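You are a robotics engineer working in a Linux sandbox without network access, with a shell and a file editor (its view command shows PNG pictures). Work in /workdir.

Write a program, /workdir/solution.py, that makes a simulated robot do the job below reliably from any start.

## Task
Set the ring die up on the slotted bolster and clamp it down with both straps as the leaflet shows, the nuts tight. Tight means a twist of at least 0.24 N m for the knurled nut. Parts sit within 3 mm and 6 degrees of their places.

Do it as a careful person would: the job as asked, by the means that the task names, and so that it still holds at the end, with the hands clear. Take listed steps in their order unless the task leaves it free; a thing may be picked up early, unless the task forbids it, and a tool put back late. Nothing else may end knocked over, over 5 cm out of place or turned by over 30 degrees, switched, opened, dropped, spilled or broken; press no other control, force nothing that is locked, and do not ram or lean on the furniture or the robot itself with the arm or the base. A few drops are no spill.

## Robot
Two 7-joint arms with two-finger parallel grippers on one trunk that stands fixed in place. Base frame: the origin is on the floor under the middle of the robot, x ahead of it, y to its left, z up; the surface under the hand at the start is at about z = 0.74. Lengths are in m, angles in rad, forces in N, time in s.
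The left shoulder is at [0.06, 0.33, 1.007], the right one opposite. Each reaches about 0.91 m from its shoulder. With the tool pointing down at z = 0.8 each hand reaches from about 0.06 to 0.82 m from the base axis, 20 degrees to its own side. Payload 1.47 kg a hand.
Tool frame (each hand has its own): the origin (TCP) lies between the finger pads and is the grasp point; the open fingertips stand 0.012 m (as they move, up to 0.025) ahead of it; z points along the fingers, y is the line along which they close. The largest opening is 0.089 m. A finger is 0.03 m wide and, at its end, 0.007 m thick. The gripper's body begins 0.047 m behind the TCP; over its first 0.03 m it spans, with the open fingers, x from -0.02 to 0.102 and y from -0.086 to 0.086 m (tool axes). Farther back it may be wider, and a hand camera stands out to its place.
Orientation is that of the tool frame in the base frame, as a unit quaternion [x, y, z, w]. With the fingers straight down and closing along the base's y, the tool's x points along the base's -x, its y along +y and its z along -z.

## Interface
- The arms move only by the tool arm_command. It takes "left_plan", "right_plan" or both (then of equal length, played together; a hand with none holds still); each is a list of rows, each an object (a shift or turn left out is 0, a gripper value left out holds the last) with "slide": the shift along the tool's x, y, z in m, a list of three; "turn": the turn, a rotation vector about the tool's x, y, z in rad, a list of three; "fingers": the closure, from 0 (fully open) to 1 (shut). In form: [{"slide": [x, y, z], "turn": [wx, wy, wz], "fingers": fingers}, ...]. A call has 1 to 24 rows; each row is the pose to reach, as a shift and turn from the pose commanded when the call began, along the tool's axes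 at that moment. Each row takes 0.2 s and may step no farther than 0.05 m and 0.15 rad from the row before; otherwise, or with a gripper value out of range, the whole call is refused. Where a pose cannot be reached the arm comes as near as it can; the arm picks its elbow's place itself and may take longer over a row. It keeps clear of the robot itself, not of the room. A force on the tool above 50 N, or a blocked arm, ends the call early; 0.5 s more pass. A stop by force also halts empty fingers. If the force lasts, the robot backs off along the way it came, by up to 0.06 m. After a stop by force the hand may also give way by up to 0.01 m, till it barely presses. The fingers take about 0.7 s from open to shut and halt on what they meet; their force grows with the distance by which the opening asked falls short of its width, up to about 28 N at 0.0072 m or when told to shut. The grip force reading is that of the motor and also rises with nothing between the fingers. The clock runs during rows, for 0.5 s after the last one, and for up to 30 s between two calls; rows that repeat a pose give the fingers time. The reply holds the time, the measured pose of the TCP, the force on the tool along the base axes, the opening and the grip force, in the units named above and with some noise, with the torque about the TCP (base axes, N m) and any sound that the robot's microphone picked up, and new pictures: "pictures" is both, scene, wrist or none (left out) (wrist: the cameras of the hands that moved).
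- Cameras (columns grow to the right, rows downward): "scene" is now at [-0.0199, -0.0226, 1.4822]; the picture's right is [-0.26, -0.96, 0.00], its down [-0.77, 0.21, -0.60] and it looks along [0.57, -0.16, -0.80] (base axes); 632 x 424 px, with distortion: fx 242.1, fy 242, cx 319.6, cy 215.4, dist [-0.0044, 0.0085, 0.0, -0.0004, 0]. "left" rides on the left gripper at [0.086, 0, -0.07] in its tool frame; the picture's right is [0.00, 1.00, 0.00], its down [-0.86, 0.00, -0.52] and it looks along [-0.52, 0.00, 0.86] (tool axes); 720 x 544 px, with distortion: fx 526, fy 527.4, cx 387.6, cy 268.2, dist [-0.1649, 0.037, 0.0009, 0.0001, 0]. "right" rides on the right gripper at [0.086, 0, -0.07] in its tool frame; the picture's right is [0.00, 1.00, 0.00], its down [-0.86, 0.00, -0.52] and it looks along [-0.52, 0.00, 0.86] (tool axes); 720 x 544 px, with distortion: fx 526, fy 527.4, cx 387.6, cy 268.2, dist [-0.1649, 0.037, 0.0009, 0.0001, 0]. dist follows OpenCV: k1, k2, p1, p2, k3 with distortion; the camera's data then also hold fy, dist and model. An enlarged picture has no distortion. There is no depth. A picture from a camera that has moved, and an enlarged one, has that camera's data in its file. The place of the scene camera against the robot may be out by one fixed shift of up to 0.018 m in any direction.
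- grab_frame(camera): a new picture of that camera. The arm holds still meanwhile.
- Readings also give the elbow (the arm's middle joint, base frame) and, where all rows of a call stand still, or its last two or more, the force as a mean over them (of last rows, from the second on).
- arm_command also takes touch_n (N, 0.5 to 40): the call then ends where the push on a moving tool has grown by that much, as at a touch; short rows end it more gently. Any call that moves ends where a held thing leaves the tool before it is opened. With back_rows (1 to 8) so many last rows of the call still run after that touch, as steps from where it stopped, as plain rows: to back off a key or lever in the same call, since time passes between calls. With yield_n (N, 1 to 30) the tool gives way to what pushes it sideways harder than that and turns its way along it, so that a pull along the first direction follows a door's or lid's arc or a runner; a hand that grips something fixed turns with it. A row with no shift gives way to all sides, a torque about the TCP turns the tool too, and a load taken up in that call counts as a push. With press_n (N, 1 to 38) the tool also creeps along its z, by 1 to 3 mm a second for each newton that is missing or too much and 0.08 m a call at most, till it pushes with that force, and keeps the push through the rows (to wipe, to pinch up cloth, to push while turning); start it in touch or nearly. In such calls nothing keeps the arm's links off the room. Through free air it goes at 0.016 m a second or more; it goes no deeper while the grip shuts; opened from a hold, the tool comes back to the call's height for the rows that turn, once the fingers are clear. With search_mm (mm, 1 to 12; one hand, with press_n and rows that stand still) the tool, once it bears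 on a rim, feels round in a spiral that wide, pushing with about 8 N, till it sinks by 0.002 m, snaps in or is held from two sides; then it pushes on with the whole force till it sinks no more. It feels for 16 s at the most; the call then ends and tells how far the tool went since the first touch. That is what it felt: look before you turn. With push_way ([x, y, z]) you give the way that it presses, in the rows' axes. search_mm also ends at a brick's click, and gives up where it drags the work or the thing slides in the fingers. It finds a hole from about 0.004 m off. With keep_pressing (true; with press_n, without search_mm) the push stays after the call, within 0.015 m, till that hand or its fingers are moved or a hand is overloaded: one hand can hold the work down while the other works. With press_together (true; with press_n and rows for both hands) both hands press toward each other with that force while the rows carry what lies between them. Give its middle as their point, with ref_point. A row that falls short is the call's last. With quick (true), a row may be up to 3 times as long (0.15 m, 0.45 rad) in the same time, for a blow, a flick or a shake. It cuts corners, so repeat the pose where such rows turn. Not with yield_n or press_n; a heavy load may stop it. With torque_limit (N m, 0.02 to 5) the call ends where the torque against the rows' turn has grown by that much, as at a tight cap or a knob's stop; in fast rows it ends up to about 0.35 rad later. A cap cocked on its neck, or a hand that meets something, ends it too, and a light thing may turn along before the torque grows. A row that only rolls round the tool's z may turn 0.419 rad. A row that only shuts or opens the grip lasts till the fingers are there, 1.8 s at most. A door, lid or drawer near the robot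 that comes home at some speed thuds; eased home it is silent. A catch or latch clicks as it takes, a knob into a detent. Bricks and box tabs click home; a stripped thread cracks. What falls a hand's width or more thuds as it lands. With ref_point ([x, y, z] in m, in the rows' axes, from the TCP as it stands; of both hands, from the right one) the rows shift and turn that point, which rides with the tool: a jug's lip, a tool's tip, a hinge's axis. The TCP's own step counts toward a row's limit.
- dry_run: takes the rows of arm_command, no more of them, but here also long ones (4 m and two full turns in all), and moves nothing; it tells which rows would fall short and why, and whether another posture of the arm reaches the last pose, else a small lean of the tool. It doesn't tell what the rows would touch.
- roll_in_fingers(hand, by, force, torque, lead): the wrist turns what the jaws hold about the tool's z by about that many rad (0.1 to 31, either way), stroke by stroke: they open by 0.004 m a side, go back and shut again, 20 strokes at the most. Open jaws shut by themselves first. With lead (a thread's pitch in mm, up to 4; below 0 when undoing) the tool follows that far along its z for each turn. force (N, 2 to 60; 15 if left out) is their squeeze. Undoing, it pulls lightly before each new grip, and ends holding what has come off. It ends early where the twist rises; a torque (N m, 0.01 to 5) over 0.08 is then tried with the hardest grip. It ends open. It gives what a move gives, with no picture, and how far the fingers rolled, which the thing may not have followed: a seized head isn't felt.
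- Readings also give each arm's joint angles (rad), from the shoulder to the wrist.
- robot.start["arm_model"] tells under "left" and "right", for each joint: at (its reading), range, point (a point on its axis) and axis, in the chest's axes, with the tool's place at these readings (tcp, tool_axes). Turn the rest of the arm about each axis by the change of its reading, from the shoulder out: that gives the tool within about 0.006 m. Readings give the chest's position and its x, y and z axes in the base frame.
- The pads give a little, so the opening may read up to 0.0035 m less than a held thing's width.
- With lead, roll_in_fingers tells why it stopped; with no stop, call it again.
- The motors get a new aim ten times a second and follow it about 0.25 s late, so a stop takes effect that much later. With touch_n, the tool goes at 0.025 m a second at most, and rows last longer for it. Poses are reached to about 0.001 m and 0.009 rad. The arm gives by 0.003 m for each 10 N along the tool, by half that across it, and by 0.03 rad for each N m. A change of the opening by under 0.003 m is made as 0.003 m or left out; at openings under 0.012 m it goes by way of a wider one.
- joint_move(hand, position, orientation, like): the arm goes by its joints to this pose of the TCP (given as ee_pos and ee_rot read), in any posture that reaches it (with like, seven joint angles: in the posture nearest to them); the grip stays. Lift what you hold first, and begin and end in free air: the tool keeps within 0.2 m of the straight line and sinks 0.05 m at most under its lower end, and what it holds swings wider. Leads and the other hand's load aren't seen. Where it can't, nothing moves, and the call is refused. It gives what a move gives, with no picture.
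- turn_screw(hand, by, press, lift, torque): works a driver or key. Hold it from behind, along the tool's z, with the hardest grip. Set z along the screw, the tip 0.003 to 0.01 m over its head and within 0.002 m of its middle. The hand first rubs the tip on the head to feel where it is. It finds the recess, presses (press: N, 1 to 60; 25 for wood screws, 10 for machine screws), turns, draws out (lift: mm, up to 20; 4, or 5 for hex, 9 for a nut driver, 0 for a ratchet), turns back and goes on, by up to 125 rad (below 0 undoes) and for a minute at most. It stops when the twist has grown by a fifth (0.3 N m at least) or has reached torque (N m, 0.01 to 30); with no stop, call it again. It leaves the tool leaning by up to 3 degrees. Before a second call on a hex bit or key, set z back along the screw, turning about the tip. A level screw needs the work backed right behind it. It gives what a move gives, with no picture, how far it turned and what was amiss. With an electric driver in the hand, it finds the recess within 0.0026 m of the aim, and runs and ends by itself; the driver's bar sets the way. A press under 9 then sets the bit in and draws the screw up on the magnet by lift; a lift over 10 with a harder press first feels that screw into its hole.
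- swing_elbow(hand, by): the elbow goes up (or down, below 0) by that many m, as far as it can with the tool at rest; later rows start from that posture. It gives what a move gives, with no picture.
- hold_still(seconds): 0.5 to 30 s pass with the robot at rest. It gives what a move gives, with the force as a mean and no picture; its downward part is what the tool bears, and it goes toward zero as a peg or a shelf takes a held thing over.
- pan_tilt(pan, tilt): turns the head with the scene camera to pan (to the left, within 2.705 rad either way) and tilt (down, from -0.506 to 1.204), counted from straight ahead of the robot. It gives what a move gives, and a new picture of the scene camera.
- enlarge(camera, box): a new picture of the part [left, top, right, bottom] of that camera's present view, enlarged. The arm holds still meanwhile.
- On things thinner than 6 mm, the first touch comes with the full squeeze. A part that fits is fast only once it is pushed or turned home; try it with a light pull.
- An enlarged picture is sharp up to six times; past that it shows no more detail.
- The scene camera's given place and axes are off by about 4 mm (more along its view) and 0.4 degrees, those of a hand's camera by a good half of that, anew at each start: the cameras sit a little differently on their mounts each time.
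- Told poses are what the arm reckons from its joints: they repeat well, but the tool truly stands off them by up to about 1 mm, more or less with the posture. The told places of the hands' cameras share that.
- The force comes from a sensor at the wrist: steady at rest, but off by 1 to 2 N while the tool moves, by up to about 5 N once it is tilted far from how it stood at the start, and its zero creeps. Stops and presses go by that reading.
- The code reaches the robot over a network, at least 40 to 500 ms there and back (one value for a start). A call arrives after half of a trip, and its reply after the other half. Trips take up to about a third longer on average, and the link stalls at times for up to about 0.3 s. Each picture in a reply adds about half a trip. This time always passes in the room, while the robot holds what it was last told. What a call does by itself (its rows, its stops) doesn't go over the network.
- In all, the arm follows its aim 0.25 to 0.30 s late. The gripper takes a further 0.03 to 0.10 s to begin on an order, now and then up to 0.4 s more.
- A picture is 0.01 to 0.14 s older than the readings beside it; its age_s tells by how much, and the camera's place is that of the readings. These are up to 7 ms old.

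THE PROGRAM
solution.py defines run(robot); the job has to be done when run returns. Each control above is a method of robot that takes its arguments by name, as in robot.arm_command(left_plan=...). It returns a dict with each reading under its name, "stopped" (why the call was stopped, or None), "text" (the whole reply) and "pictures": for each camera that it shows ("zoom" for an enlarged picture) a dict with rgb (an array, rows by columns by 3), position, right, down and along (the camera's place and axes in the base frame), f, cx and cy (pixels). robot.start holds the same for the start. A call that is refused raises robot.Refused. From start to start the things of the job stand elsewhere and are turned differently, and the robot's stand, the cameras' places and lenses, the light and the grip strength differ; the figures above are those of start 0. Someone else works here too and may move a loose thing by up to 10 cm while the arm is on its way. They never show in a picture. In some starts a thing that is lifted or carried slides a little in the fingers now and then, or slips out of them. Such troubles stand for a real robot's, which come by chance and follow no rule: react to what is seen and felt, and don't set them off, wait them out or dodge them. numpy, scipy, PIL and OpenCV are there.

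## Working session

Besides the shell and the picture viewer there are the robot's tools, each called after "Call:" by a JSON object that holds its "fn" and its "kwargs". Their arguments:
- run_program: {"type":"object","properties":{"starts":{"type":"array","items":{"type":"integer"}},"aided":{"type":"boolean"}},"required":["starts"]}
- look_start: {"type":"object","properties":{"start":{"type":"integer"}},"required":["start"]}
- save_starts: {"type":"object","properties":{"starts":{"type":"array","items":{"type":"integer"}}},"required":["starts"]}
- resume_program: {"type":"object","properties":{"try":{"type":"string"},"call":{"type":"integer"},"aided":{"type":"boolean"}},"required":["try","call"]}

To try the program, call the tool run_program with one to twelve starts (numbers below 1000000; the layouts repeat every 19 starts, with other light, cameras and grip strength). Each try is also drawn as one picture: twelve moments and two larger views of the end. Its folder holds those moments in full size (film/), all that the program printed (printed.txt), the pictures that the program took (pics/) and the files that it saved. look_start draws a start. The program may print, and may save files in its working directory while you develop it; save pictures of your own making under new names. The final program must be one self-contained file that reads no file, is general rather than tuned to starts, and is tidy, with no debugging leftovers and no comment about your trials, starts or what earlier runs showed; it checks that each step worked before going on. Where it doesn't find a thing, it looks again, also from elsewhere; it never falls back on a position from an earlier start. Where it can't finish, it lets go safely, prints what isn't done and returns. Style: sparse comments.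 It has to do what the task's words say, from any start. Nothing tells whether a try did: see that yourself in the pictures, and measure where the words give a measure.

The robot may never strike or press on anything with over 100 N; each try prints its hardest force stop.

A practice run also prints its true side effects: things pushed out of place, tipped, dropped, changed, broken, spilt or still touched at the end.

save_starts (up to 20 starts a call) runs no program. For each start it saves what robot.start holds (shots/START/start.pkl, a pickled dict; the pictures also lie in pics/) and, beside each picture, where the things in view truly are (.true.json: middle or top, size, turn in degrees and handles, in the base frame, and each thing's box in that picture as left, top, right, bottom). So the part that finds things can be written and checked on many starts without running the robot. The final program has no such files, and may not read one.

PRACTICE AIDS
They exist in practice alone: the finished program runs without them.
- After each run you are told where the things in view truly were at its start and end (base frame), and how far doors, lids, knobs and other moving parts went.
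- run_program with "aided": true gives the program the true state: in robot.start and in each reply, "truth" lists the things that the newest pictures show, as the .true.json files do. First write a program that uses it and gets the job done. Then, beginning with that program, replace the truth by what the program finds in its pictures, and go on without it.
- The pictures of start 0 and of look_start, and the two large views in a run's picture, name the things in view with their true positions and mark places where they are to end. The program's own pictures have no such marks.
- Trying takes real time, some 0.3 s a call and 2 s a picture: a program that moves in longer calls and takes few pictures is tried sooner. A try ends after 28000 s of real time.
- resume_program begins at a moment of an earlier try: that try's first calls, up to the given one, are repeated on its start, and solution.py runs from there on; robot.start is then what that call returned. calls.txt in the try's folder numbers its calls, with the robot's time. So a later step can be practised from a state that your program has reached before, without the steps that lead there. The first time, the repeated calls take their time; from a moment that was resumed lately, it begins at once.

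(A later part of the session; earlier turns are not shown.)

```bash
cd /workdir; cat src/a_geom.py src/b_cam.py
```

```text
"""Set the ring die up on the slotted bolster and clamp it with both straps."""
from collections import namedtuple
from contextlib import contextmanager, suppress
from functools import cached_property
from itertools import product

import cv2
import numpy as np
from numpy.lib.stride_tricks import sliding_window_view
from scipy.spatial.transform import Rotation

MM = 1e-3
PI = np.pi


class Trouble(Exception):
    """A step that did not work."""
    weight = 1


class GraveTrouble(Trouble):
    """One that is not worth many more tries."""
    weight = 5


# ---------------------------------------------------------------- frames

def wrap(turn, period=2 * PI):
    return (turn + period / 2) % period - period / 2


def frame(position=(0, 0, 0), turn=(0, 0, 0)):
    T = np.eye(4)
    T[:3, :3] = cv2.Rodrigues(np.asarray(turn, float))[0]
    T[:3, 3] = position
    return T


def level(position, yaw=0.0):
    return frame(position, (0, 0, yaw))


def inverse(T):
    out = np.eye(4)
    out[:3, :3] = T[:3, :3].T
    out[:3, 3] = -T[:3, :3].T @ T[:3, 3]
    return out


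def apply(T, points):
    return np.asarray(points, float) @ T[:3, :3].T + T[:3, 3]


def turn_of(T):
    return Rotation.from_matrix(T[:3, :3]).as_rotvec()


def angle(T):
    return np.linalg.norm(turn_of(T))


def yaw_of(T):
    return np.arctan2(T[1, 0], T[0, 0])


def shifted(T, by):
    return frame(by) @ T


def raised(T, by):
    return shifted(T, (0, 0, by))


def apart(A, B):
    return np.linalg.norm(A[:2, 3] - B[:2, 3])


def alike(A, B, roughly=1):
    return np.linalg.norm((A - B)[:3, 3]) < 0.02 * roughly and angle(inverse(A) @ B) < 0.3 * roughly


def unit(v):
    return v / (np.linalg.norm(v, axis=-1, keepdims=True) + 1e-12)


# ---------------------------------------------------------------- shapes (given in mm, kept in m)

def oblong(length, width, corner=0.0, at=(0, 0)):
    a, b, c = length / 2, width / 2, corner
    half = [(a, c - b), (a, b - c), (a - c, b), (c - a, b)] if c else [(a, -b), (a, b)]
    return np.vstack([half, -np.array(half)]) + at


def circle(radius, at=(0, 0), stretch=0.0):
    turns = (np.arange(24) + 0.5) * PI / 12
    points = 1.006 * radius * np.c_[np.cos(turns), np.sin(turns)]
    points[:, 0] += stretch * np.sign(points[:, 0])
    return points + at


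def sides(outline):
    ahead = np.roll(outline, -1, 0)
    along = unit(ahead - outline)
    return zip(outline, ahead, np.c_[along[:, 1], -along[:, 0]])


class Shape:
    """Convex blocks and the edges that a camera sees of them."""

    def __init__(self, spacing=2.5, rough=0.0, contrast=0.1):
        self.spacing, self.rough, self.contrast = spacing, rough * MM, contrast
        self.edges = np.zeros((0, 13))  # point, tangent, the normals of the two faces that meet, chamfer
        self.blocks = []  # (corners, face normals, face offsets)
        self.barrels = []  # (radius, low, high) round the z axis

    def line(self, a, b, face, other, bevel=0.0):
        a, b = np.asarray(a, float), np.asarray(b, float)
        count = max(1, round(np.linalg.norm(b - a) / self.spacing))
        points = a + np.outer((np.arange(count) + 0.5) / count, b - a)
        rest = np.r_[unit(b - a), face, other, bevel * MM]
        self.edges = np.vstack([self.edges, np.c_[points * MM, np.tile(rest, (count, 1))]])

    def rim(self, outline, z, bevel=0.0, facing=1, wall=0):
        """A level outline; its wall looks outward (1), inward (-1) or does not count."""
        for a, b, n in sides(outline):
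            self.line((*a, z), (*b, z), (0, 0, facing), (*(wall * n), 0), bevel)
        return self

    def bore(self, outline, height, bevel):
        return self.rim(outline, height, bevel, 1, -1).rim(outline, 0, bevel, -1, -1)

    def block(self, outline, low, high):
        normals = np.array([(*n, 0) for _, _, n in sides(outline)] + [(0, 0, 1), (0, 0, -1)])
        corners = np.array([(*p, z) for p in outline for z in (low, high)]) * MM
        self.blocks.append((corners, normals, (corners @ normals.T).max(0)))
        return self

    def box(self, outline, height, bevel):
        """A prism whose upright edges count too."""
        faces = list(sides(outline))
        for (corner, _, n), (_, _, m) in zip(faces, np.roll(faces, 1, 0)):
            self.line((*corner, 1), (*corner, height - 1), (*n, 0), (*m, 0))
        return self.prism(outline, 0, height, bevel)

    def prism(self, outline, low, high, bevel, foot=None):
        self.rim(outline, high, bevel, 1, 1).rim(outline, low, bevel if foot is None else foot, -1, 1)
        return self.block(outline, low, high)

    def barrel(self, radius, low, high, bevel, foot=None):
        self.barrels.append((radius * MM, low * MM, (high - bevel) * MM))
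        return self.prism(circle(radius), low, high, bevel, foot)

    @cached_property
    def corners(self):
        return np.vstack([corners for corners, _, _ in self.blocks])

    @cached_property
    def cloud(self):
        """Points all over the surface."""
        found = [self.corners, self.edges[:, :3]]
        for corners, normals, offsets in self.blocks:
            steps = [np.linspace(a, b, int((b - a) / (1.6 * self.spacing * MM)) + 2)
                     for a, b in zip(corners.min(0), corners.max(0))]
            grid = np.stack(np.meshgrid(*steps), -1).reshape(-1, 3)
            found.append(grid[abs((grid @ normals.T - offsets).max(1) + MM) < 1.01 * MM])
        return np.vstack(found)

    def bottom(self, pose):
        return apply(pose, self.corners)[:, 2].min()

    def seen_from(self, eye):
        """Points and tangents of the edges that show from a place in the shape's own frame."""
        e = self.edges
        view = unit(eye - e[:, :3])
        first, second = (view * e[:, 6:9]).sum(1), (view * e[:, 9:12]).sum(1)
        # A chamfer shows by its middle where both faces show, else by its side on the outline.
        side = np.where(np.minimum(first, second) > 0.1, 0.5, (first + second > 0) == (first > second))[:, None]
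        points = e[:, :3] - e[:, 12:] * (side * e[:, 6:9] + (1 - side) * e[:, 9:12])
        found = [np.c_[points, e[:, 3:6]][np.maximum(first, second) > 0.15]]
        distance = np.hypot(eye[0], eye[1])
        for radius, low, high in self.barrels:
            z = np.arange(low + MM, high - 0.5 * MM, self.spacing * MM)
            if distance > max(1.5 * radius, 0.15 * abs(eye[2])):
                for sign in (1, -1):
                    turn = np.arctan2(eye[1], eye[0]) + sign * np.arccos(radius / distance)
                    rows = np.tile([radius * np.cos(turn), radius * np.sin(turn), 0, 0, 0, 1], (len(z), 1))
                    rows[:, 2] = z
                    found.append(rows)
        found = np.vstack(found)
        found = found[~self.hides(eye, found[:, :3], -1.3 * MM)]
        return found[:, :3], found[:, 3:]

    def hides(self, eye, points, margin):
        hidden = np.zeros(len(points), bool)
        for _, normals, offsets in self.blocks:
            room = offsets + margin - normals @ eye
            rate = (points - eye) @ normals.T + 1e-12
            enter = np.where(rate < 0, room / rate, 0).max(1)
            leave = np.where(rate > 0, room / rate, 1).min(1)
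            hidden |= np.maximum(enter, 0) < np.minimum(leave, 1)
        return hidden


TOP = 28  # the bolster's top over the bench
LINE = 9  # the set-up's middle line behind the bolster's middle
SLOT, POCKET, FLOOR, MOUTH = 72, 106, 8, -44
DOWELS = ((20, 19), (-20, -19))


def bolster_shape():
    shape = Shape(3.0).block(oblong(252, 110), 0, TOP)
    outline = [(126, 55), (-126, 55), (-126, -55)]
    for x in (-SLOT, SLOT):
        wall = [(11.4, -55), (11.4, -29), (5.4, -23), (5.4, 14.4)]
        outline += [(x - u, v) for u, v in wall] + [(x + u, v) for u, v in wall[::-1]]
    shape.rim(np.array(outline + [(126, -55)], float), TOP)
    for x in (-POCKET, POCKET):
        shape.rim(oblong(25.6, 37.6, at=(x, LINE)), TOP)
    for x, y in DOWELS:
        shape.block(circle(3, (x, y + LINE)), TOP, TOP + 12)
        shape.rim(circle(2.2, (x, y + LINE))[::2], TOP + 12)
    return shape


def holder_shape():
    shape = Shape().prism(oblong(84, 56, 1.5), 0, 18, 0.4).bore(circle(15.4), 18, 0.35)
    for at in DOWELS:
        shape.bore(circle(3.5, at)[::2], 18, 0.3)
    return shape


def heel_shape():
    """What shows of it are the painted faces, which end at bare chamfers."""
    shape, half = Shape(2.0).block(oblong(24, 36), 0, 21), np.array([12, 18, 10.5])
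    for face, side in product(np.r_[np.eye(3), -np.eye(3)], repeat=2):
        if (along := np.cross(face, side) * (half - 2)).any():
            middle = (0, 0, 10.5) + face * half + side * (half - 0.8)
            shape.line(middle - along, middle + along, face, (0, 0, 0))
    return shape


SHAPES = {
    'bolster': bolster_shape(),
    'bolt': Shape(2.0).box(oblong(22, 22, 2), 9, 0.8).barrel(5, 9, 72, 1.1, 0),
    'holder': holder_shape(),
    'die': Shape(contrast=0.05).barrel(15, 0, 28, 1.2, 0.6).bore(circle(5.6), 28, 0.7),
    'heel': heel_shape(),
    'strap': Shape().prism(oblong(84, 30, 5), 0, 12, 0.7).bore(circle(5.5, stretch=1.5), 12, 0.7),
    'washer': Shape().barrel(13, 0, 8, 0.5).bore(circle(5.4), 8, 0.4),
    'nut': Shape(rough=0.5).barrel(10.3, 0, 6, 0, 0.2).barrel(16.5, 6, 18, 0.2).bore(circle(5.2), 18, 0.25),
}
HEIGHT = {kind: shape.corners[:, 2].max() for kind, shape in SHAPES.items()}
SYMMETRY = {'bolster': 2 * PI, 'bolt': PI / 2, 'holder': PI, 'heel': PI, 'strap': PI, 'die': 0, 'washer': 0, 'nut': 0}


# ---------------------------------------------------------------- pictures

# how far a fit may shift and turn a thing
ON_BENCH = (0.05, 0.05, 1.5 * MM, 0, 0, 0.5)
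ANY_WAY = (0.02, 0.02, 0.02, 0.3, 0.3, 0.3)


def tip_depth(gap):
    """How far the fingertips stand ahead of the TCP: the fingers swing on links."""
    return np.sqrt(0.055 ** 2 - (gap / 2 - 0.009) ** 2) - 0.030


def finger_shape(gap):
    shape, tip, inner = Shape(), tip_depth(gap) / MM, gap / MM / 2
    for sign in (1, -1):
        shape.block(oblong(32, 8, at=(0, sign * (inner + 4))), tip - 9, tip)
        shape.block(oblong(32, 14, at=(0, sign * (inner + 7))), tip - 50, tip - 8)
        shape.block(oblong(20, 45, at=(0, sign * (inner + 24))), tip - 80, tip - 42)
    return shape


class View:
    """A hand camera's picture, with the place from which it was taken."""

    def __init__(self, picture, tool, gap, mount=np.eye(4)):
        self.told = frame(picture['position'])
        axes = np.array([picture['right'], picture['down'], picture['along']], float).T
        self.told[:3, :3] = Rotation.from_matrix(axes).as_matrix()
        self.pose = self.told @ mount
        self.focal = np.array([picture['f'], picture.get('fy', picture['f'])])
        self.centre = np.array([picture['cx'], picture['cy']])
        self.dist = np.asarray(picture.get('dist', np.zeros(5)), float)
        self.tool = tool
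        self.fingers = finger_shape(gap), tool
        rgb = cv2.GaussianBlur(np.asarray(picture['rgb'], np.float32), (0, 0), 0.7)
        self.size = np.array(rgb.shape[1::-1])
        self.image = np.log(rgb + 12)

    @property
    def eye(self):
        return self.pose[:3, 3]

    def project(self, points, pose=None):
        q = apply(inverse(self.pose if pose is None else pose), points)
        depth = np.maximum(q[..., 2], 1e-3)
        x, y = q[..., 0] / depth, q[..., 1] / depth
        r2 = np.minimum(x * x + y * y, 2.0)
        k1, k2, p1, p2, k3 = self.dist
        gain = 1 + r2 * (k1 + r2 * (k2 + r2 * k3))
        u = x * gain + 2 * p1 * x * y + p2 * (r2 + 2 * x * x)
        v = y * gain + 2 * p2 * x * y + p1 * (r2 + 2 * y * y)
        return np.stack([u, v], -1) * self.focal + self.centre

    def spot(self, pixel, z):
        """The point at height z that lies behind a pixel."""
        ray = cv2.undistortPoints(((pixel - self.centre) / self.focal).reshape(1, 1, 2), np.eye(3), self.dist)
        ray = self.pose[:3, :3] @ np.append(ray, 1)
        return self.eye + ray * (z - self.eye[2]) / ray[2]

    def inside(self, pixels, border=3):
        return ((pixels > border) & (pixels < self.size - 1 - border)).all(-1)

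    def overlooks(self, points):
        """Whether it sees the points steeply enough to tell where they lie."""
        return unit(self.eye - points)[..., 2] > 0.45

    def sample(self, pixels, image=None):
        pixels = pixels.astype(np.float32)
        return cv2.remap(self.image if image is None else image, pixels[..., 0], pixels[..., 1],
                         cv2.INTER_LINEAR, borderMode=cv2.BORDER_REPLICATE)

    def shows(self, points, covers=()):
        clear = self.inside(self.project(points))
        for shape, pose in (self.fingers, *covers):
            back = inverse(pose)
            clear &= ~shape.hides(apply(back, self.eye), apply(back, points), 0.7 * MM)
        return clear

    def cover_mask(self, covers, grow=3):
        mask = np.zeros(self.size[::-1], np.uint8)
        for shape, pose in covers:
            for corners, _, _ in shape.blocks:
                steps = np.linspace(0, 1, 4)[:, None, None]
                points = np.vstack([corners + steps * (np.roll(corners, k, 0) - corners) for k in (1, 2)])
                points = apply(pose, points.reshape(-1, 3))
                points = points[apply(inverse(self.pose), points)[:, 2] > 0.01]
                if len(points):
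                    hull = cv2.convexHull(np.clip(self.project(points), -3000, 3000).astype(np.int32))
                    cv2.fillConvexPoly(mask, hull, 1)
        return cv2.dilate(mask, np.ones((2 * grow + 1,) * 2, np.uint8)) > 0

    def directions(self, zoom):
        """The picture's edges at that zoom as complex numbers, with their angles doubled."""
        small = cv2.resize(self.image, None, fx=zoom, fy=zoom, interpolation=cv2.INTER_AREA)
        small = cv2.GaussianBlur(small, (0, 0), 0.6)
        slope = (cv2.Sobel(small, cv2.CV_32F, 1, 0) + 1j * cv2.Sobel(small, cv2.CV_32F, 0, 1)) / 8
        field = (slope ** 2).sum(2)
        field /= abs(field) + 0.035 ** 2
        hidden = cv2.resize(self.cover_mask([self.fingers]).astype(np.uint8), field.shape[::-1]) > 0
        return np.where(hidden, 0, field).astype(np.complex64)

    def scale(self, point):
        """Pixels for each metre at that point."""
        return self.focal[0] / max(apply(inverse(self.pose), point)[2], 0.02)

    def trace(self, shape, pose, reach, covers=()):
        """For each edge point in sight: the nearest step in the picture, across the edge."""
        points, tangents = shape.seen_from(apply(inverse(pose), self.eye))
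        keep = self.shows(apply(pose, points), covers)
        total = max(len(points), 1)
        points, tangents = points[keep], tangents[keep]
        if not len(points):
            return Trace(points, np.zeros((0, 2)), np.zeros((0, 2)), np.zeros(0), np.zeros(0), 0.0)
        pixels = self.project(apply(pose, points))
        along = unit(self.project(apply(pose, points + 1e-4 * tangents)) - pixels)
        across = np.c_[-along[:, 1], along[:, 0]]
        steps = np.arange(-np.ceil(reach) - 1.5, np.ceil(reach) + 1.6, 0.5)
        strips = [self.sample((pixels + t * along)[:, None] + steps[:, None] * across[:, None]) for t in (-1, 0, 1)]
        profile = sum(strips) / 3
        slope = np.linalg.norm(profile[:, 4:] - profile[:, :-4], axis=2)
        slope_along = np.linalg.norm(strips[2] - strips[0], axis=2)[:, 2:-2]
        steps = steps[2:-2]
        peak = np.zeros(slope.shape, bool)
        peak[:, 1:-1] = (slope[:, 1:-1] >= slope[:, :-2]) & (slope[:, 1:-1] > slope[:, 2:])
        merit = np.clip(slope - slope_along, 0, None)
        merit = peak * merit ** 2 / (merit ** 2 + shape.contrast ** 2)
        best = (merit * slope ** 0.3 * np.exp(-0.5 * (steps / reach) ** 2)).argmax(1).clip(1, len(steps) - 2)
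        rows = np.arange(len(best))
        a, b, c = (slope[rows, best + k] for k in (-1, 0, 1))
        offset = steps[best] + np.clip(0.25 * (a - c) / (a - 2 * b + c - 1e-9), -0.5, 0.5)
        return Trace(points, pixels + offset[:, None] * across, across, offset, merit[rows, best], len(points) / total)


class Trace:
    def __init__(self, points, pixels, across, offset, weight, share):
        self.points, self.pixels, self.across = points, pixels, across
        self.offset, self.weight, self.share = offset, weight, share

    def miss(self, view, pose, camera=None):
        return ((view.project(apply(pose, self.points), camera) - self.pixels) * self.across).sum(1)

    def support(self, slack):
        if not len(self.weight):
            return 0.0
        return np.mean(np.minimum(1.5 * self.weight, 1) * np.exp(-0.5 * (self.offset / slack) ** 2))


def robust_step(miss, x, weight, spread, slack):
    """One reweighted Gauss-Newton step; spread is how far each unknown may stray from zero."""
    now = miss(x)
    free = np.flatnonzero(spread)
    J = np.array([(miss(x + 1e-5 * np.eye(len(x))[k]) - now) / 1e-5 for k in free]).T
    w = weight / (1 + (now / slack) ** 2) ** 2
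    prior = 1 / spread[free] ** 2
    x = x.copy()
    x[free] -= np.linalg.solve((J.T * w) @ J + np.diag(prior), (J.T * w) @ now + prior * x[free])
    return x


def agreement(views, shape, pose, covers=(), play=0.5 * MM):
    """The part of a shape's edges in sight that the pictures show, and how many whole sights of it they add up to."""
    found = share = 1e-9
    for view in views:
        slack = max((play + shape.rough / 2) * view.scale(pose[:3, 3]), 0.9)
        trace = view.trace(shape, pose, 2 * slack, covers)
        found, share = found + trace.share * trace.support(slack), share + trace.share
    return found / (share + 1e-3), share


def fit(views, shape, pose, spread, reach=3 * MM, covers=(), axes=np.eye(4)):
    """Shift and turn a shape (along the given axes) till its edges lie on the pictures'; gives the agreement too."""
    pivot = axes.copy()
    pivot[:3, 3] = apply(pose, shape.corners.mean(0))
    local = inverse(pivot) @ pose
    scale = np.mean([view.scale(pivot[:3, 3]) for view in views])
    x, spread = np.zeros(6), np.asarray(spread, float)

    def moved(v):
        return pivot @ frame(v[:3], v[3:]) @ local

    def miss(v):
        return np.concatenate([trace.miss(view, moved(v)) for trace, view in zip(traces, views)])

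    for pixels in np.geomspace(max(reach * scale, 2.5), max((0.6 * MM + shape.rough) * scale, 1.5), 4):
        traces = [view.trace(shape, moved(x), pixels, covers) for view in views]
        weight = np.concatenate([trace.weight for trace in traces])
        if len(weight) < 8:
            return pose, 0.0, 0.0
        for _ in range(2):
            x = robust_step(miss, x, weight, spread, 0.7 * pixels)
    return moved(x), *agreement(views, shape, moved(x), covers)


def fit_bolster(view, pose, covers=()):
    """From several starts, as its slots and pockets give many like edges side by side."""
    fits = [fit([view], SHAPES['bolster'], pose @ frame((x, 0, 0)), ON_BENCH, 6 * MM, covers) for x in (-0.01, 0, 0.01)]
    return max(fits, key=lambda result: result[1])


def calibrate(views, pose, shift, rise):
    """The camera's true seat on the hand and the bolster's pose, from views of it from several sides."""
    spread = np.r_[1.3 * MM, 1.3 * MM, 3 * MM, [0.003] * 3, shift, shift, rise, 0.002, 0.002, 5 * shift,
                   [0.4 * MM] * 3 * len(views)]
    x = np.zeros(len(spread))

    def unpack(v):
        mount = frame(v[:3], v[3:6])
        cameras = [shifted(view.told @ mount, by) for view, by in zip(views, v[12:].reshape(-1, 3))]
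        return mount, pose @ frame(v[6:9], v[9:12]), cameras

    def miss(v):
        _, bolster, cameras = unpack(v)
        return np.concatenate([t.miss(view, bolster, c) for t, view, c in zip(traces, views, cameras)])

    traces = [view.trace(SHAPES['bolster'], fit_bolster(view, pose)[0], 2.5) for view in views]
    for slack in (40, 20, 10, 5):
        x = robust_step(miss, x, np.concatenate([t.weight for t in traces]), spread, slack)
    for reach in (7, 4, 2.5, 1.5):
        mount, bolster, cameras = unpack(x)
        for view, camera in zip(views, cameras):
            view.pose = camera
        traces = [view.trace(SHAPES['bolster'], bolster, reach) for view in views]
        for _ in range(2):
            x = robust_step(miss, x, np.concatenate([t.weight for t in traces]), spread, 0.7 * reach)
    mount, bolster, _ = unpack(x)
    for view in views:
        view.pose = view.told @ mount
    return mount, level(bolster[:3, 3], yaw_of(bolster)), np.mean([t.support(1.0) for t in traces])
```

```bash
cd /workdir; cat src/c_bench.py
```

```text
# ---------------------------------------------------------------- what stands on the bench

COUNT = {'bolster': 1, 'bolt': 2, 'holder': 1, 'die': 1, 'heel': 2, 'strap': 2, 'washer': 2, 'nut': 2}
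GUIDE = {'die': 'holder', 'strap': 'bolt', 'washer': 'bolt', 'nut': 'bolt'}  # what a thing goes into or over
WARM = ('holder', 'heel', 'nut')
LEAFLET_WIDTH, LEAFLET_LENGTH, LEAFLET_LEAN = 420, 327, 0.63
CELL = 3 * MM
GRID = np.stack(np.meshgrid(np.arange(0.12, 1.05, CELL), np.arange(-0.75, 0.55, CELL), indexing='ij'), -1)
TILE = 40


def resting(kind, turn):
    """A thing turned so, with its middle over the origin and its lowest corner level with it."""
    pose = frame(turn=turn)
    corners = apply(pose, SHAPES[kind].corners)
    return shifted(pose, -np.append(corners.mean(0)[:2], corners[:, 2].min()))


def attitudes(kind, tilts):
    axes = [(0, 1, 0), (1, 0, 0)] if SYMMETRY[kind] == PI else [(0, 1, 0)]
    turns = [tilt * np.array(axis) for tilt in tilts for axis in axes[:1 if tilt == PI else 2]]
    return [np.eye(4)] + [resting(kind, turn) for turn in turns]


# how far things are tilted when they lie fallen on the bench, and when they lean on something
FALLEN = {'bolt': [PI / 2 + 0.095], 'die': [PI / 2], 'nut': [PI / 2, PI], 'heel': [PI / 2], 'holder': [PI]}
LOOK_ALIKE = {'nut': PI, 'heel': PI / 2, 'holder': PI}  # turned over by that much, they look much the same
UNLIKE_ENDS = ('bolt', 'holder', 'nut')
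LEANING = {kind: [0.4, 0.8, 1.2, PI / 2] + [2, 2.5, PI] * (kind in UNLIKE_ENDS) for kind in COUNT}


class Thing:
    def __init__(self, kind, pose, views=(), score=0.0):
        self.kind, self.shape, self.pose = kind, SHAPES[kind], pose
        self.views, self.score = list(views), score  # the pictures that gave the pose, and how well
        self.seated = False

    @property
    def body(self):
        return self.shape, self.pose

    @property
    def middle(self):
        return apply(self.pose, (0, 0, HEIGHT[self.kind] / 2))

    @property
    def loose(self):
        return not self.seated and self.kind != 'bolster'

    @property
    def upright(self):
        return self.pose[2, 2] > 0.99


class Colours:
    """A view's pixels sorted into the blue bench top, grey steel, and warm brass and paint."""

    def __init__(self, view, blue):
        image = cv2.GaussianBlur(view.image, (0, 0), 1.0)
        chroma = image[..., 2] - image[..., 0]
        fingers = view.cover_mask([view.fingers], 6)
        if blue is None:
            blue = np.percentile(chroma[~fingers], 80)
        like = abs(chroma - blue) < 0.12
        self.blue = np.median(chroma[like]) if like.mean() > 0.1 else blue
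        self.warmth = self.blue - chroma
        self.green = image[..., 1] - (image[..., 0] + image[..., 2]) / 2
        self.light = image.mean(2)
        self.bare = (self.warmth < 0.17) & ~fingers
        self.warm = (self.warmth > 0.62) & ~fingers
        self.grey = ~self.bare & ~self.warm & ~fingers

    def like(self, kind):
        return self.warm if kind in WARM else self.grey

    def suit(self, kind, mask):
        if not mask.any():
            return False
        if kind not in WARM:
            return self.grey[mask].mean() > 0.4 and self.warm[mask].mean() < 0.4
        warm = mask & self.warm
        glare = self.light[mask] > 5.35
        return (self.warm[mask] | glare).mean() > 0.55 and warm.sum() > 0.05 * mask.sum() and \
            (np.median(self.green[warm]) < 0.11) == (kind == 'heel')


def candidates(view, kind, rest, z, wanted, most):
    """The poses near the wanted pixels at which the outline of a thing, resting so on level z, best lies on edges."""
    shape = SHAPES[kind]
    corners = apply(rest, shape.corners)
    middle = corners.mean(0)
    size = max(np.linalg.norm(np.ptp(corners[:, :2], axis=0)), 0.055)
    zoom = min(1.0, 65 / size / view.scale(view.spot(view.centre, z)))
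    pad = 4 * TILE
    windows = sliding_window_view(np.pad(view.directions(zoom), pad), (TILE, TILE))[..., ::2, ::2]
    period = SYMMETRY[kind] if abs(rest[2, 2]) > 0.99 else 2 * PI
    yaws = np.arange(0, max(period, 0.01) - 0.001, PI / 30)
    step, matches, best = TILE / zoom, [], []
    for u, v in product(np.arange(0, view.size[0], step), np.arange(0, view.size[1], step)):
        centre = np.array([u, v]) + step / 2
        (left, top), (right, bottom) = np.clip([centre - 0.75 * step, centre + 0.75 * step], 0, None).astype(int)
        if wanted[top:bottom, left:right].mean() < 0.03:
            continue
        place = view.spot(centre, z + middle[2])
        found = []
        for yaw in yaws:
            pose = level(place, yaw) @ shifted(rest, -middle)
            points, tangents = shape.seen_from(apply(inverse(pose), view.eye))
            keep = slice(None, None, len(points) // 90 + 1)
            pixels, ahead = view.project(apply(pose, [points[keep], points[keep] + MM * tangents[keep]]))
            across = -(unit(ahead - pixels) @ (1, 1j)) ** 2
            at = np.clip(np.round((pixels + 0.5) * zoom - 0.5).astype(int) + pad - TILE // 2,
                         0, np.array(windows.shape[1::-1]) - 1)
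            score = (across.conj().astype(np.complex64)[:, None, None] * windows[at[:, 1], at[:, 0]]).real.mean(0)
            found.append((score.max(), np.unravel_index(score.argmax(), score.shape), pose))
        score, (row, column), pose = max(found, key=lambda match: match[0])
        if score > 0.27:
            moved = view.spot(centre + (2 * np.array([column, row]) - TILE // 2) / zoom, place[2])
            matches.append((score, shifted(pose, moved - place)))
    for _, pose in sorted(matches, key=lambda match: -match[0]):
        if all(apart(pose, other) > 0.008 for other in best):
            best.append(pose)
    return best[:most]


class Bench:
    def __init__(self, bolster=None):
        self.z = bolster.pose[2, 3] if bolster else 0.74
        self.things = [bolster] if bolster else []
        self.boards = []  # the leaflet, as a shape and its pose
        self.blue = None
        self.doubtful = []  # matches too weak to be trusted while there is more to look at
        self.lost = []  # where things were last known that are not there any more
        self.awkward = []  # hand poses that have failed
        self.ground = np.zeros(GRID.shape[:2], np.int8)  # 1 bare, -1 taken, 0 not seen
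        self.once_bare = self.ground > 0
        self.beyond = self.ground < 0  # past the bench's edges

    def all(self, kind):
        return [thing for thing in self.things if thing.kind == kind]

    @property
    def bolster(self):
        return self.all('bolster')[0]

    def missing(self):
        return [kind for kind, count in COUNT.items() if len(self.all(kind)) < count]

    def bodies(self, *without):
        return [thing.body for thing in self.things if thing not in without] + self.boards

    @contextmanager
    def trying(self, pose):
        try:
            yield
        except Trouble:
            self.awkward.append(pose)
            raise

    def failures(self, pose, roughly=1):
        return sum(alike(pose, other, roughly) for other in self.awkward)

    def cloud(self, *without):
        return np.vstack([np.zeros((0, 3))] + [apply(pose, shape.cloud) for shape, pose in self.bodies(*without)])

    def cells(self, height=0.0):
        return np.dstack([GRID, np.full(self.ground.shape, self.z + height)])

    def index(self, points):
        index = np.round((points[:, :2] - GRID[0, 0]) / CELL).astype(int)
        return tuple(np.clip(index, 0, np.array(self.ground.shape) - 1).T)

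    def ground_at(self, points):
        return self.ground[self.index(points)]

    def room(self, without):
        """For each cell, how far the bench top is bare round it."""
        free = (self.ground > 0).astype(np.uint8)
        free[self.index(self.cloud(without))] = 0
        return cv2.distanceTransform(free, cv2.DIST_L2, 5) * CELL

    def clutter(self):
        """Whatever else is not bare bench top, taken to be as high as a small carton."""
        return self.cells(0.02)[cv2.erode((self.ground < 0).astype(np.uint8), np.ones((2, 2))) > 0]

    def astray(self, thing):
        """Whether a loose thing has fallen over or lies on something."""
        return thing.loose and not (thing.upright and thing.pose[2, 3] < self.z + 4 * MM)

    def settled(self, kind, pose, within=4 * MM, tips=0.14):
        """The pose with the upper of two like ends on top, and brought down to the bench where it is that near."""
        if pose[2, 2] < -0.2 and kind not in UNLIKE_ENDS:
            pose = pose @ frame((0, 0, HEIGHT[kind]), (PI, 0, 0))
        over = SHAPES[kind].bottom(pose) - self.z
        if over > within:
            return pose
        return level((*pose[:2, 3], self.z), yaw_of(pose)) if pose[2, 2] > np.cos(tips) else raised(pose, -over)

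    def judge(self, view, colours, kind, pose, hidden):
        """Fit a thing to the picture and score it by its edges, colour and surroundings."""
        seen, support, share = fit_bolster(view, pose, self.bodies()) if kind == 'bolster' else \
            fit([view], SHAPES[kind], pose, ON_BENCH, 3 * MM, self.bodies())
        thing = Thing(kind, seen, [view])
        if support < 0.33 or share < 0.6 or not view.overlooks(thing.middle):
            return thing
        scale = view.scale(thing.middle)
        inner, near, far = (view.cover_mask([thing.body], round(grow * scale)) for grow in (0, 3 * MM, 7 * MM))
        around = far & ~near & ~hidden
        if around.any() and colours.suit(kind, inner & ~hidden):
            thing.score = support * np.sqrt(share) * min(1, colours.bare[around].mean() / 0.9) ** 2
        thing.pose = sighted(view, seen, kind, pose[2, 3])
        return thing

    def detect(self, view, colours, kinds, fallen=False):
        hidden = view.cover_mask([view.fingers] + self.bodies(), 4)
        free = ~hidden & (cv2.dilate(colours.bare.astype(np.uint8), np.ones((31, 31))) > 0)
        return [self.judge(view, colours, kind, pose, hidden)
                for kind in kinds for rest in attitudes(kind, FALLEN.get(kind, []) * fallen)
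                for pose in candidates(view, kind, rest, self.z, colours.like(kind) & free, 8)]

    def likely(self, thing):
        """Whether a thing lies where the bench has been seen bare, and so is not some carton or fitting."""
        return self.once_bare[self.index(apply(thing.pose, thing.shape.cloud))].mean() > 0.6

    def overlaps(self, thing, but=()):
        cloud = apply(thing.pose, np.vstack([thing.shape.cloud] + [block[0].mean(0) for block in thing.shape.blocks]))
        return any(depth(other.body, cloud) > 3 * MM for other in self.things if other.kind not in but)

    def borne(self, thing):
        cloud = apply(thing.pose, thing.shape.cloud)
        return cloud[:, 2].min() < self.z + MM or any(depth(body, cloud) > -5 * MM for body in self.bodies())

    def refuted(self, thing):
        """Whether a like match has come to nothing at a close look."""
        return any(other.kind == thing.kind and other.score < 0.6 and other.pose[:3, 2] @ thing.pose[:3, 2] > 0.95
                   and np.linalg.norm(other.middle - thing.middle) < 0.015 for other in self.lost)

    def adopt(self, found, least=0.5):
        """Take on the good matches, and the fair ones that an earlier picture bears out."""
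        for thing in sorted(found, key=lambda thing: -thing.score):
            again = any(other.kind == thing.kind and other.views != thing.views
                        and np.linalg.norm(other.middle - thing.middle) < 6 * MM for other in self.doubtful)
            if thing.score <= (0.35 if again and self.likely(thing) else least):
                if thing.score > 0.35 and not self.beyond[self.index(thing.middle[None])] and not self.refuted(thing):
                    self.doubtful.append(thing)
            elif thing.kind in self.missing() and not self.overlaps(thing):
                self.things.append(thing)
                log('found', thing.kind, thing.middle * 1e3, thing.pose[:3, 2] * 10, thing.score) if self.lost else 0  #dev

    def track_down(self, kind, views):
        """Search the last picture for a thing in any attitude and at any height; the others must bear it out."""
        *others, view = views
        shape, colours, covers = SHAPES[kind], Colours(view, self.blue), self.bodies()
        small = [thing.body for thing in self.things if thing.kind != 'bolster']
        hidden = view.cover_mask([view.fingers] + small + self.boards, 2)
        best = Thing(kind, None, score=0.5)
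        for rest in attitudes(kind, LEANING[kind]):
            for pose in candidates(view, kind, rest, self.z + 0.025, colours.like(kind) & ~hidden, 4):
                pose = fit([view], shape, pose, ANY_WAY, 2 * MM)[0]
                foot = self.z + pose[2, 3] - shape.bottom(pose)
                seeing = [other for other in others if other.shows(apply(pose, shape.corners)).mean() > 0.5][-3:]
                poses = [sighted(view, pose, kind, foot + rise) for rise in np.arange(0, 75, 3) * MM]
                pose = max(poses, key=lambda pose: np.prod(agreement(seeing, shape, pose, covers, 1.2 * MM)))
                pose, support, share = fit(seeing + [view], shape, pose, ANY_WAY, 3 * MM, covers)
                inner = view.cover_mask([(shape, pose)], 0) & ~hidden
                thing = Thing(kind, self.settled(kind, pose), seeing + [view], support)
                if support > best.score and share > 1.2 and colours.suit(kind, inner) and self.likely(thing) \
                        and self.borne(thing) and not self.refuted(thing) \
                        and not self.overlaps(thing, ('bolster', GUIDE.get(kind))):
                    best = thing
        if best.views:
            self.things.append(best)
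            log('tracked', kind, best.middle * 1e3, best.pose[:3, 2] * 10, best.score)  #dev

    def forget(self, thing):
        log('lost', thing.kind, thing.pose[:3, 3] * 1e3)  #dev
        self.things.remove(thing)
        self.lost.append(thing)
        self.doubtful = []

    def take_in(self, views):
        """Make out the bench from pictures that overlap."""
        self.blue = np.median([Colours(view, None).blue for view in views])
        colours = [Colours(view, self.blue) for view in views]
        for kinds in ([] if self.things else ['bolster'], [kind for kind in COUNT if kind != 'bolster']):
            self.adopt([thing for pair in zip(views, colours) for thing in self.detect(*pair, kinds)])
        for pair in zip(views, colours):
            self.chart(*pair)
        if self.all('bolster'):
            self.find_edges()
            self.find_leaflet()
            for pair in zip(views, colours):
                self.chart(*pair)

    def tell_sides(self, view, thing):
        middle = frame((0, 0, HEIGHT[thing.kind] / 2))
        other = thing.pose @ middle @ frame(turn=(0, LOOK_ALIKE[thing.kind], 0)) @ inverse(middle)
        other = raised(other, thing.shape.bottom(thing.pose) - thing.shape.bottom(other))
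        now, turned = (fit([view], thing.shape, pose, ON_BENCH, 4 * MM, self.bodies(thing))[1]
                       for pose in (thing.pose, other))
        if turned > max(now + 0.05, 0.6):
            log('turned over', thing.kind, now, turned)  #dev
            thing.pose = self.settled(thing.kind, other)

    def review(self, view, held=None, wanted=None):
        """Bring what is known up to date with a new picture."""
        colours = Colours(view, self.blue)
        if wanted is not None and wanted.kind in LOOK_ALIKE:
            self.tell_sides(view, wanted)
        for thing in [thing for thing in self.things if thing.loose and thing is not held]:
            covers = self.bodies(thing)
            corners = apply(thing.pose, thing.shape.corners)
            if thing is not wanted and (view.shows(corners, covers) & view.overlooks(corners)).mean() < 0.7:
                continue
            if self.astray(thing) and thing.views:
                views = thing.views[-2:] + [view]
                seen = fit(views, thing.shape, thing.pose, ANY_WAY, 4 * MM, covers)[0]
                seen, support = self.settled(thing.kind, seen), agreement([view], thing.shape, seen, covers)[0]
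            else:
                views = [view]
                seen, support, _ = fit(views, thing.shape, thing.pose, ON_BENCH, 4 * MM, covers)
                seen = sighted(view, seen, thing.kind, thing.pose[2, 3])
            inner = view.cover_mask([thing.body], 0) & ~view.cover_mask([view.fingers] + covers)
            gone = inner.any() and colours.bare[inner].mean() > 0.4
            closer = all(view.scale(thing.middle) > other.scale(thing.middle) for other in thing.views)
            log('see', thing.kind, (seen - thing.pose)[:3, 3] * 1e3, seen[:3, 2] * 10 if self.astray(thing) else '', support) if thing is wanted else 0  #dev
            if support < 0.42 and (gone or thing is wanted):
                self.forget(thing)
            elif support > 0.42 and (thing is wanted or closer):
                thing.pose, thing.views = seen, views
        self.adopt(self.detect(view, colours, [kind for kind in self.missing() if kind != 'bolster'], True))
        self.chart(view, colours)

    def chart(self, view, colours):
        pixels = view.project(self.cells())
        seen = view.inside(pixels) & view.overlooks(self.cells()) & ((self.cells() - view.eye) @ view.pose[:3, 2] > 0.05)
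        grow = round(2.5 * MM * view.scale(view.spot(view.centre, self.z)))
        hidden = view.cover_mask([view.fingers] + self.bodies(), grow + 2)
        u, v = np.round(pixels[seen]).astype(int).T
        self.ground[seen] = np.where(colours.bare[v, u], 1, np.where(hidden[v, u], self.ground[seen].clip(0), -1))
        for thing in self.things:
            if thing.shape.bottom(thing.pose) < self.z + 3 * MM:
                corners = apply(thing.pose, thing.shape.corners)
                hull = cv2.convexHull(np.round((corners[:, 1::-1] - GRID[0, 0, ::-1]) / CELL).astype(np.int32))
                cv2.fillConvexPoly(self.ground, hull, 1)
        self.ground[self.beyond] = -1
        self.once_bare = self.once_bare & ~self.beyond | (self.ground > 0)

    def find_edges(self):
        """The top ends, toward the robot and on its right, at the first line of cells that is largely not bare."""
        (row,), (column,) = self.index(self.bolster.middle[None])
        votes = np.where(self.ground < 0, -2, self.ground)
        near = np.flatnonzero(votes[:row, column - 80:column + 80].sum(1) < 0).max(initial=0)
        right = np.flatnonzero(votes[near:row + 50, :column].sum(0) < 0).max(initial=0)
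        self.beyond[:] = True
        self.beyond[near:, right:] = False

    def find_leaflet(self):
        """It leans back from a long straight foot, at which the bare top ends."""
        backed = np.all([np.roll(self.ground, -k, 0) < (k > 3) for k in range(1, 16)], 0)
        foot = GRID[(self.ground > 0) & backed & (abs(GRID[..., 1] - self.bolster.pose[1, 3]) < 0.42)]
        best = np.zeros((0, 3)), None
        for point, yaw in product(foot[::6], -PI / 2 + np.arange(-0.4, 0.4, 0.015)):
            line = level((*point, self.z), yaw)
            local = apply(inverse(line), np.c_[foot, np.full(len(foot), self.z)])
            local = local[(abs(local[:, 1]) < CELL) & (abs(local[:, 0]) < LEAFLET_WIDTH * MM)]
            if len(local) > len(best[0]):
                best = local, line
        local, line = best
        if len(local) * CELL > 0.1:
            along = np.median(local[:, 0]) + np.arange(-100, 101) * 4 * MM
            bare = self.ground_at(apply(line, np.c_[along, np.full(201, 0.012), np.zeros(201)])) > 0
            low = along[:100][bare[:100]].max(initial=along[0])
            high = along[100:][bare[100:]].min(initial=along[-1])
            low, high = max(low, high - LEAFLET_WIDTH * MM) if bare[100:].any() else low, \
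                min(high, low + LEAFLET_WIDTH * MM) if bare[:100].any() else high
            low, high = min(low, local[:, 0].min()), max(high, local[:, 0].max())
            board = Shape(8.0).block(oblong((high - low) / MM + 20, 2), 0, LEAFLET_LENGTH)
            self.boards = [(board, line @ frame(((low + high) / 2, 0, 0), (-LEAFLET_LEAN, 0, 0)))]


def sighted(view, pose, kind, z):
    """The pose slid along the line of sight to the height z."""
    ray = apply(pose, (0, 0, 0.7 * HEIGHT[kind] if kind != 'bolt' else 0.02)) - view.eye
    return shifted(pose, ray * (z - pose[2, 3]) / ray[2])


def depth(body, points):
    """How deep the points reach into a body."""
    shape, pose = body
    points = apply(inverse(pose), points)
    return max((offsets - points @ normals.T).min(1).max() for _, normals, offsets in shape.blocks)
```

```bash
cd /workdir; cat src/d_arm.py
```

```text
# ---------------------------------------------------------------- arms

OPEN, HIGH, FAR_LEAN = 0.089, 1.07, 0.45
SHOULDERS = {'left': np.array([0.06, 0.33, 1.007]), 'right': np.array([0.06, -0.33, 1.007])}


def hand_pose(position, heading, lean=0.0):
    """Fingers down with the camera toward heading; a lean swings the fingertips to the camera's side."""
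    return level(position, heading) @ frame(turn=(PI, 0, 0)) @ frame(turn=(0, lean, 0))


PARKED = {'left': hand_pose((0.33, 0.66, 1.12), 0), 'right': hand_pose((0.45, -0.48, 1.1), 0)}


def lean_of(pose):
    return turn_of(inverse(hand_pose((0, 0, 0), yaw_of(pose))) @ pose)


def hand_boxes(gap, load=None):
    """The hand as boxes that reach up from an end: middle x, y, half sizes x, y and the end's z (tool axes)."""
    inner, tip = gap / MM / 2, tip_depth(gap) / MM
    knuckle = 51 + 0.84 * inner
    boxes = [(0, 0, 37, 52, -47), (60, 0, 43, 20, -60), (-40, 0, 16, 20, -80),
             (0, 0, 50, 50, -100), (0, 0, 75, 75, -190)]
    for outer, half, end in ((inner + 7, 15.5, tip), (inner + 13.5, 15.5, tip - 9),
                             ((inner + 13.5 + knuckle) / 2, 10, tip - 40), (knuckle, 10, tip - 50)):
        boxes += [(0, sign * (outer + inner) / 2, half, (outer - inner) / 2, end) for sign in (1, -1)]
    boxes = np.array(boxes) * MM
    if load is not None:
        low, high = load.min(0), load.max(0)
        boxes = np.vstack([boxes, [*(low + high)[:2] / 2, *(high - low)[:2] / 2, high[2]]])
    return boxes


def distances(pose, boxes, cloud):
    """For each point and box: how far the point lies beside the box, and how far beyond its end."""
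    near = cloud[np.linalg.norm(cloud[:, :2] - apply(pose, (0, 0, -0.13))[:2], axis=1) < 0.17]
    q = apply(inverse(pose), near)[:, None]
    beside = np.maximum(abs(q[..., 0] - boxes[:, 0]) - boxes[:, 2], abs(q[..., 1] - boxes[:, 1]) - boxes[:, 3])
    return beside, q[..., 2] - boxes[:, 4]


def clearance(pose, boxes, cloud):
    return np.maximum(*distances(pose, boxes, cloud)).min(initial=1.0)


def lowest(pose, boxes):
    ends = apply(pose, boxes[:, [0, 1, 4]])[:, 2]
    return (ends - boxes[:, 2:4] @ abs(pose[2, :2])).min()


def lift_needed(pose, boxes, cloud, floor, margin):
    lift = max(floor + margin - lowest(pose, boxes), 0.0)
    while (short := margin - clearance(raised(pose, lift), boxes, cloud)) > 0:
        lift += max(short, 2 * MM)
    return lift


class Arm:
    def __init__(self, robot, hand):
        self.robot, self.hand = robot, hand
        self.side = 1 if hand == 'right' else -1
        self.shoulder = SHOULDERS[hand]
        self.mount, self.gauged = np.eye(4), False  # how the camera sits off its told place
        self.thing = self.hold = None  # what the fingers hold, and its pose in the tool frame
        self.width, self.stuck = 0.0, False
        self.note(robot.start)
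        self.aim = self.tool  # the pose last commanded, from which rows count

    def note(self, reply):
        self.reply = reply
        self.tool = frame(self.reading('ee_pos'), Rotation.from_quat(self.reading('ee_rot')).as_rotvec())
        self.gap = self.reading('finger_gap')
        return not reply['stopped']

    def call(self, control, **arguments):
        try:
            return self.note(getattr(self.robot, control)(**arguments))
        except self.robot.Refused as refusal:
            raise Trouble(f'the {self.hand} arm refused a move: {refusal}') from refusal

    def reading(self, name):
        return self.reply[f'{self.hand}_{name}']

    @property
    def twist(self):
        return self.reading('moment')[2]

    def boxes(self, gap=None):
        load = None if self.thing is None else apply(self.hold, self.thing.shape.corners)
        return hand_boxes(max(self.gap, gap or 0), load)

    def bearing(self, position):
        return np.arctan2(position[1] - self.shoulder[1], position[0] - self.shoulder[0])

    def wrist(self, pose):
        return wrap(self.bearing(pose[:3, 3]) - yaw_of(pose))

    def spare(self, pose):
        """How much farther the arm could stretch."""
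        along = pose[:3, 2]
        wrist = pose[:3, 3] - 0.247 * along - self.shoulder
        wrist -= 0.076 * unit(np.cross(np.cross(along, wrist), along))
        return 0.638 - np.linalg.norm(wrist)

    def reaches(self, pose):
        lean, wrist, back = lean_of(pose)[1], abs(self.wrist(pose)), apply(pose, (0, 0, -0.25))
        # A far lean away from the shoulder would pass the wrist's dead point and swing the elbow out.
        if abs(lean) > FAR_LEAN and not (1.2 * (lean > 0) <= wrist < 2.2 and -0.5 < self.side * back[1] < 0.3):
            return False
        nearest = min(np.linalg.norm((back - shoulder)[:2]) for shoulder in SHOULDERS.values())
        return self.spare(pose) > 0 and wrist < 2.6 and nearest > 0.185

    def works_at(self, pose):
        return self.reaches(pose) and self.reaches(raised(pose, 0.07)) and self.reaches(pose @ frame((0, 0, -0.07)))

    def within(self, pose):
        """The pose, drawn toward the shoulder as far as need be."""
        while self.spare(pose) < 0:
            pose = shifted(pose, 2 * MM * unit((self.shoulder - pose[:3, 3]) * (1, 1, 0)))
        return pose

    def route(self, start, goal, step=0.045):
        """Poses along the straight line, turning the way round that the wrist allows."""
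        start, goal = (np.r_[T[:3, 3], self.wrist(T), lean_of(T)] for T in (start, goal))
        count = max(1, np.ceil(np.linalg.norm((goal - start)[:3]) / step))
        while True:
            states = np.linspace(start, goal, int(count) + 1)
            poses = [hand_pose(s[:3], self.bearing(s) - s[3]) @ frame(turn=s[4:]) for s in states]
            if max(angle(inverse(a) @ b) for a, b in zip(poses, poses[1:])) < 3 * step:
                return poses[1:]
            count = np.ceil(1.2 * count)

    def play(self, poses, gap=None, **options):
        """Run through the poses; False where the move was stopped."""
        for k in range(0, len(poses), 22):
            steps = [inverse(self.aim) @ pose for pose in poses[k:k + 22]]
            rows, last = [], np.zeros(3)
            for step in steps:
                turn = turn_of(step)
                last = turn - 2 * PI * unit(turn) * (np.linalg.norm(turn - last) > PI)
                rows.append({'slide': step[:3, 3].tolist(), 'turn': last.tolist()})
            if gap is not None:
                rows[0]['fingers'] = float(np.clip(1 - gap / OPEN, 0, 1))
            arrived = self.call('arm_command', **{self.hand + '_plan': rows}, **options)
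            self.aim = self.aim @ frame(rows[-1]['slide'], rows[-1]['turn'])
            if not arrived or np.linalg.norm((self.tool - self.aim)[:3, 3]) > 0.012:
                self.aim = self.tool
                return False
        return True

    def go(self, *goals, gap=None):
        """Through free air from one goal to the next."""
        poses = [self.aim]
        for goal in goals:
            poses += self.route(poses[-1], goal) + [goal]
        if not self.play(poses[1:], gap):
            knocked = self.stopped_by('force') or self.stopped_by('block')
            self.stuck = not self.reply['stopped']
            raise (GraveTrouble if knocked else Trouble)(f'the {self.hand} arm {self.reply["stopped"] or "fell short"}')
        error = inverse(self.aim) @ self.tool
        shift, turn = error[:3, 3], turn_of(error)
        share = 1 if np.linalg.norm(shift) > 1.6 * MM or np.linalg.norm(turn) > 0.012 else 0.3
        self.aim = self.aim @ frame(share * shift, share * turn)

    def feel(self, goal, force, speed, first=()):
        """Move (by way of the first poses) toward the goal till the push has grown by force; True at a touch."""
        start = [self.aim, *first][-1]
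        way, turn = goal[:3, 3] - start[:3, 3], turn_of(inverse(start) @ goal)
        count = int(max(np.linalg.norm(way) / (0.2 * speed), np.linalg.norm(turn) / 0.05)) + 1
        poses = [shifted(start, way * t) @ frame(turn=turn * t) for t in np.arange(1, count + 1) / count]
        return not self.play([*first, *poses], touch_n=force)

    def roll(self, start, by, step, gap, **options):
        """Set the fingers, then roll round the tool's z from that pose."""
        turns = np.linspace(0, by, int(abs(by) / step) + 2)
        return self.play([start @ level((0, 0, 0), turn) for turn in [*turns, by]], gap, **options)

    def grip(self, gap):
        self.play([self.aim], gap)

    def pinches(self):
        return self.reading('finger_force') > 5 and self.gap > 3 * MM

    def holds(self):
        return self.thing is not None and self.pinches() and self.gap > self.width - 6 * MM

    def stopped_by(self, cause):
        return cause in (self.reply['stopped'] or '')

    def jump(self, pose):
        like = [self.side * self.bearing(pose[:3, 3]), 0, 0, 1.7, 0, 1.4, self.side * self.wrist(pose)]
        arrived = self.call('joint_move', hand=self.hand, position=pose[:3, 3].tolist(), like=[float(a) for a in like],
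                            orientation=Rotation.from_matrix(pose[:3, :3]).as_quat().tolist())
        self.aim = pose if arrived else self.tool

    def unwind(self):
        """Where the wrist has flipped over or the upper arm has wound round, take the usual posture again high up."""
        joints = self.reading('joint angles')
        flipped, wound = joints[5] < 0, abs(joints[2]) > 0.75 and self.thing is None
        if (flipped or wound) and np.linalg.norm(lean_of(self.tool)) < FAR_LEAN:
            high = self.within(hand_pose((*self.tool[:2, 3], HIGH), yaw_of(self.tool)))
            outward = 0.4 * flipped * np.array([np.sin(self.wrist(high)), np.cos(self.wrist(high)), 0])
            self.play(self.route(self.aim, high @ frame(turn=outward)))
            with suppress(Trouble):
                self.jump(high)

    def get_clear(self, floor):
        """From where a move fell short: up by whichever way the arm can go, and by the joints to its rest."""
        self.stuck = False
        for way in ((0, 0, 1), (0, -self.side, 1), (1, 0, 1), (-1, 0, 1)):
            if (rise := floor + 0.2 - self.tool[2, 3]) > 0.01:
                self.feel(shifted(self.aim, rise * np.array(way)), 10, 0.025)
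        if self.tool[2, 3] > floor + 0.17:
            self.jump(PARKED[self.hand])

    def look(self):
        self.play([self.aim], pictures='wrist')
        return View(self.reply['pictures'][self.hand], self.tool, self.gap, self.mount)
```

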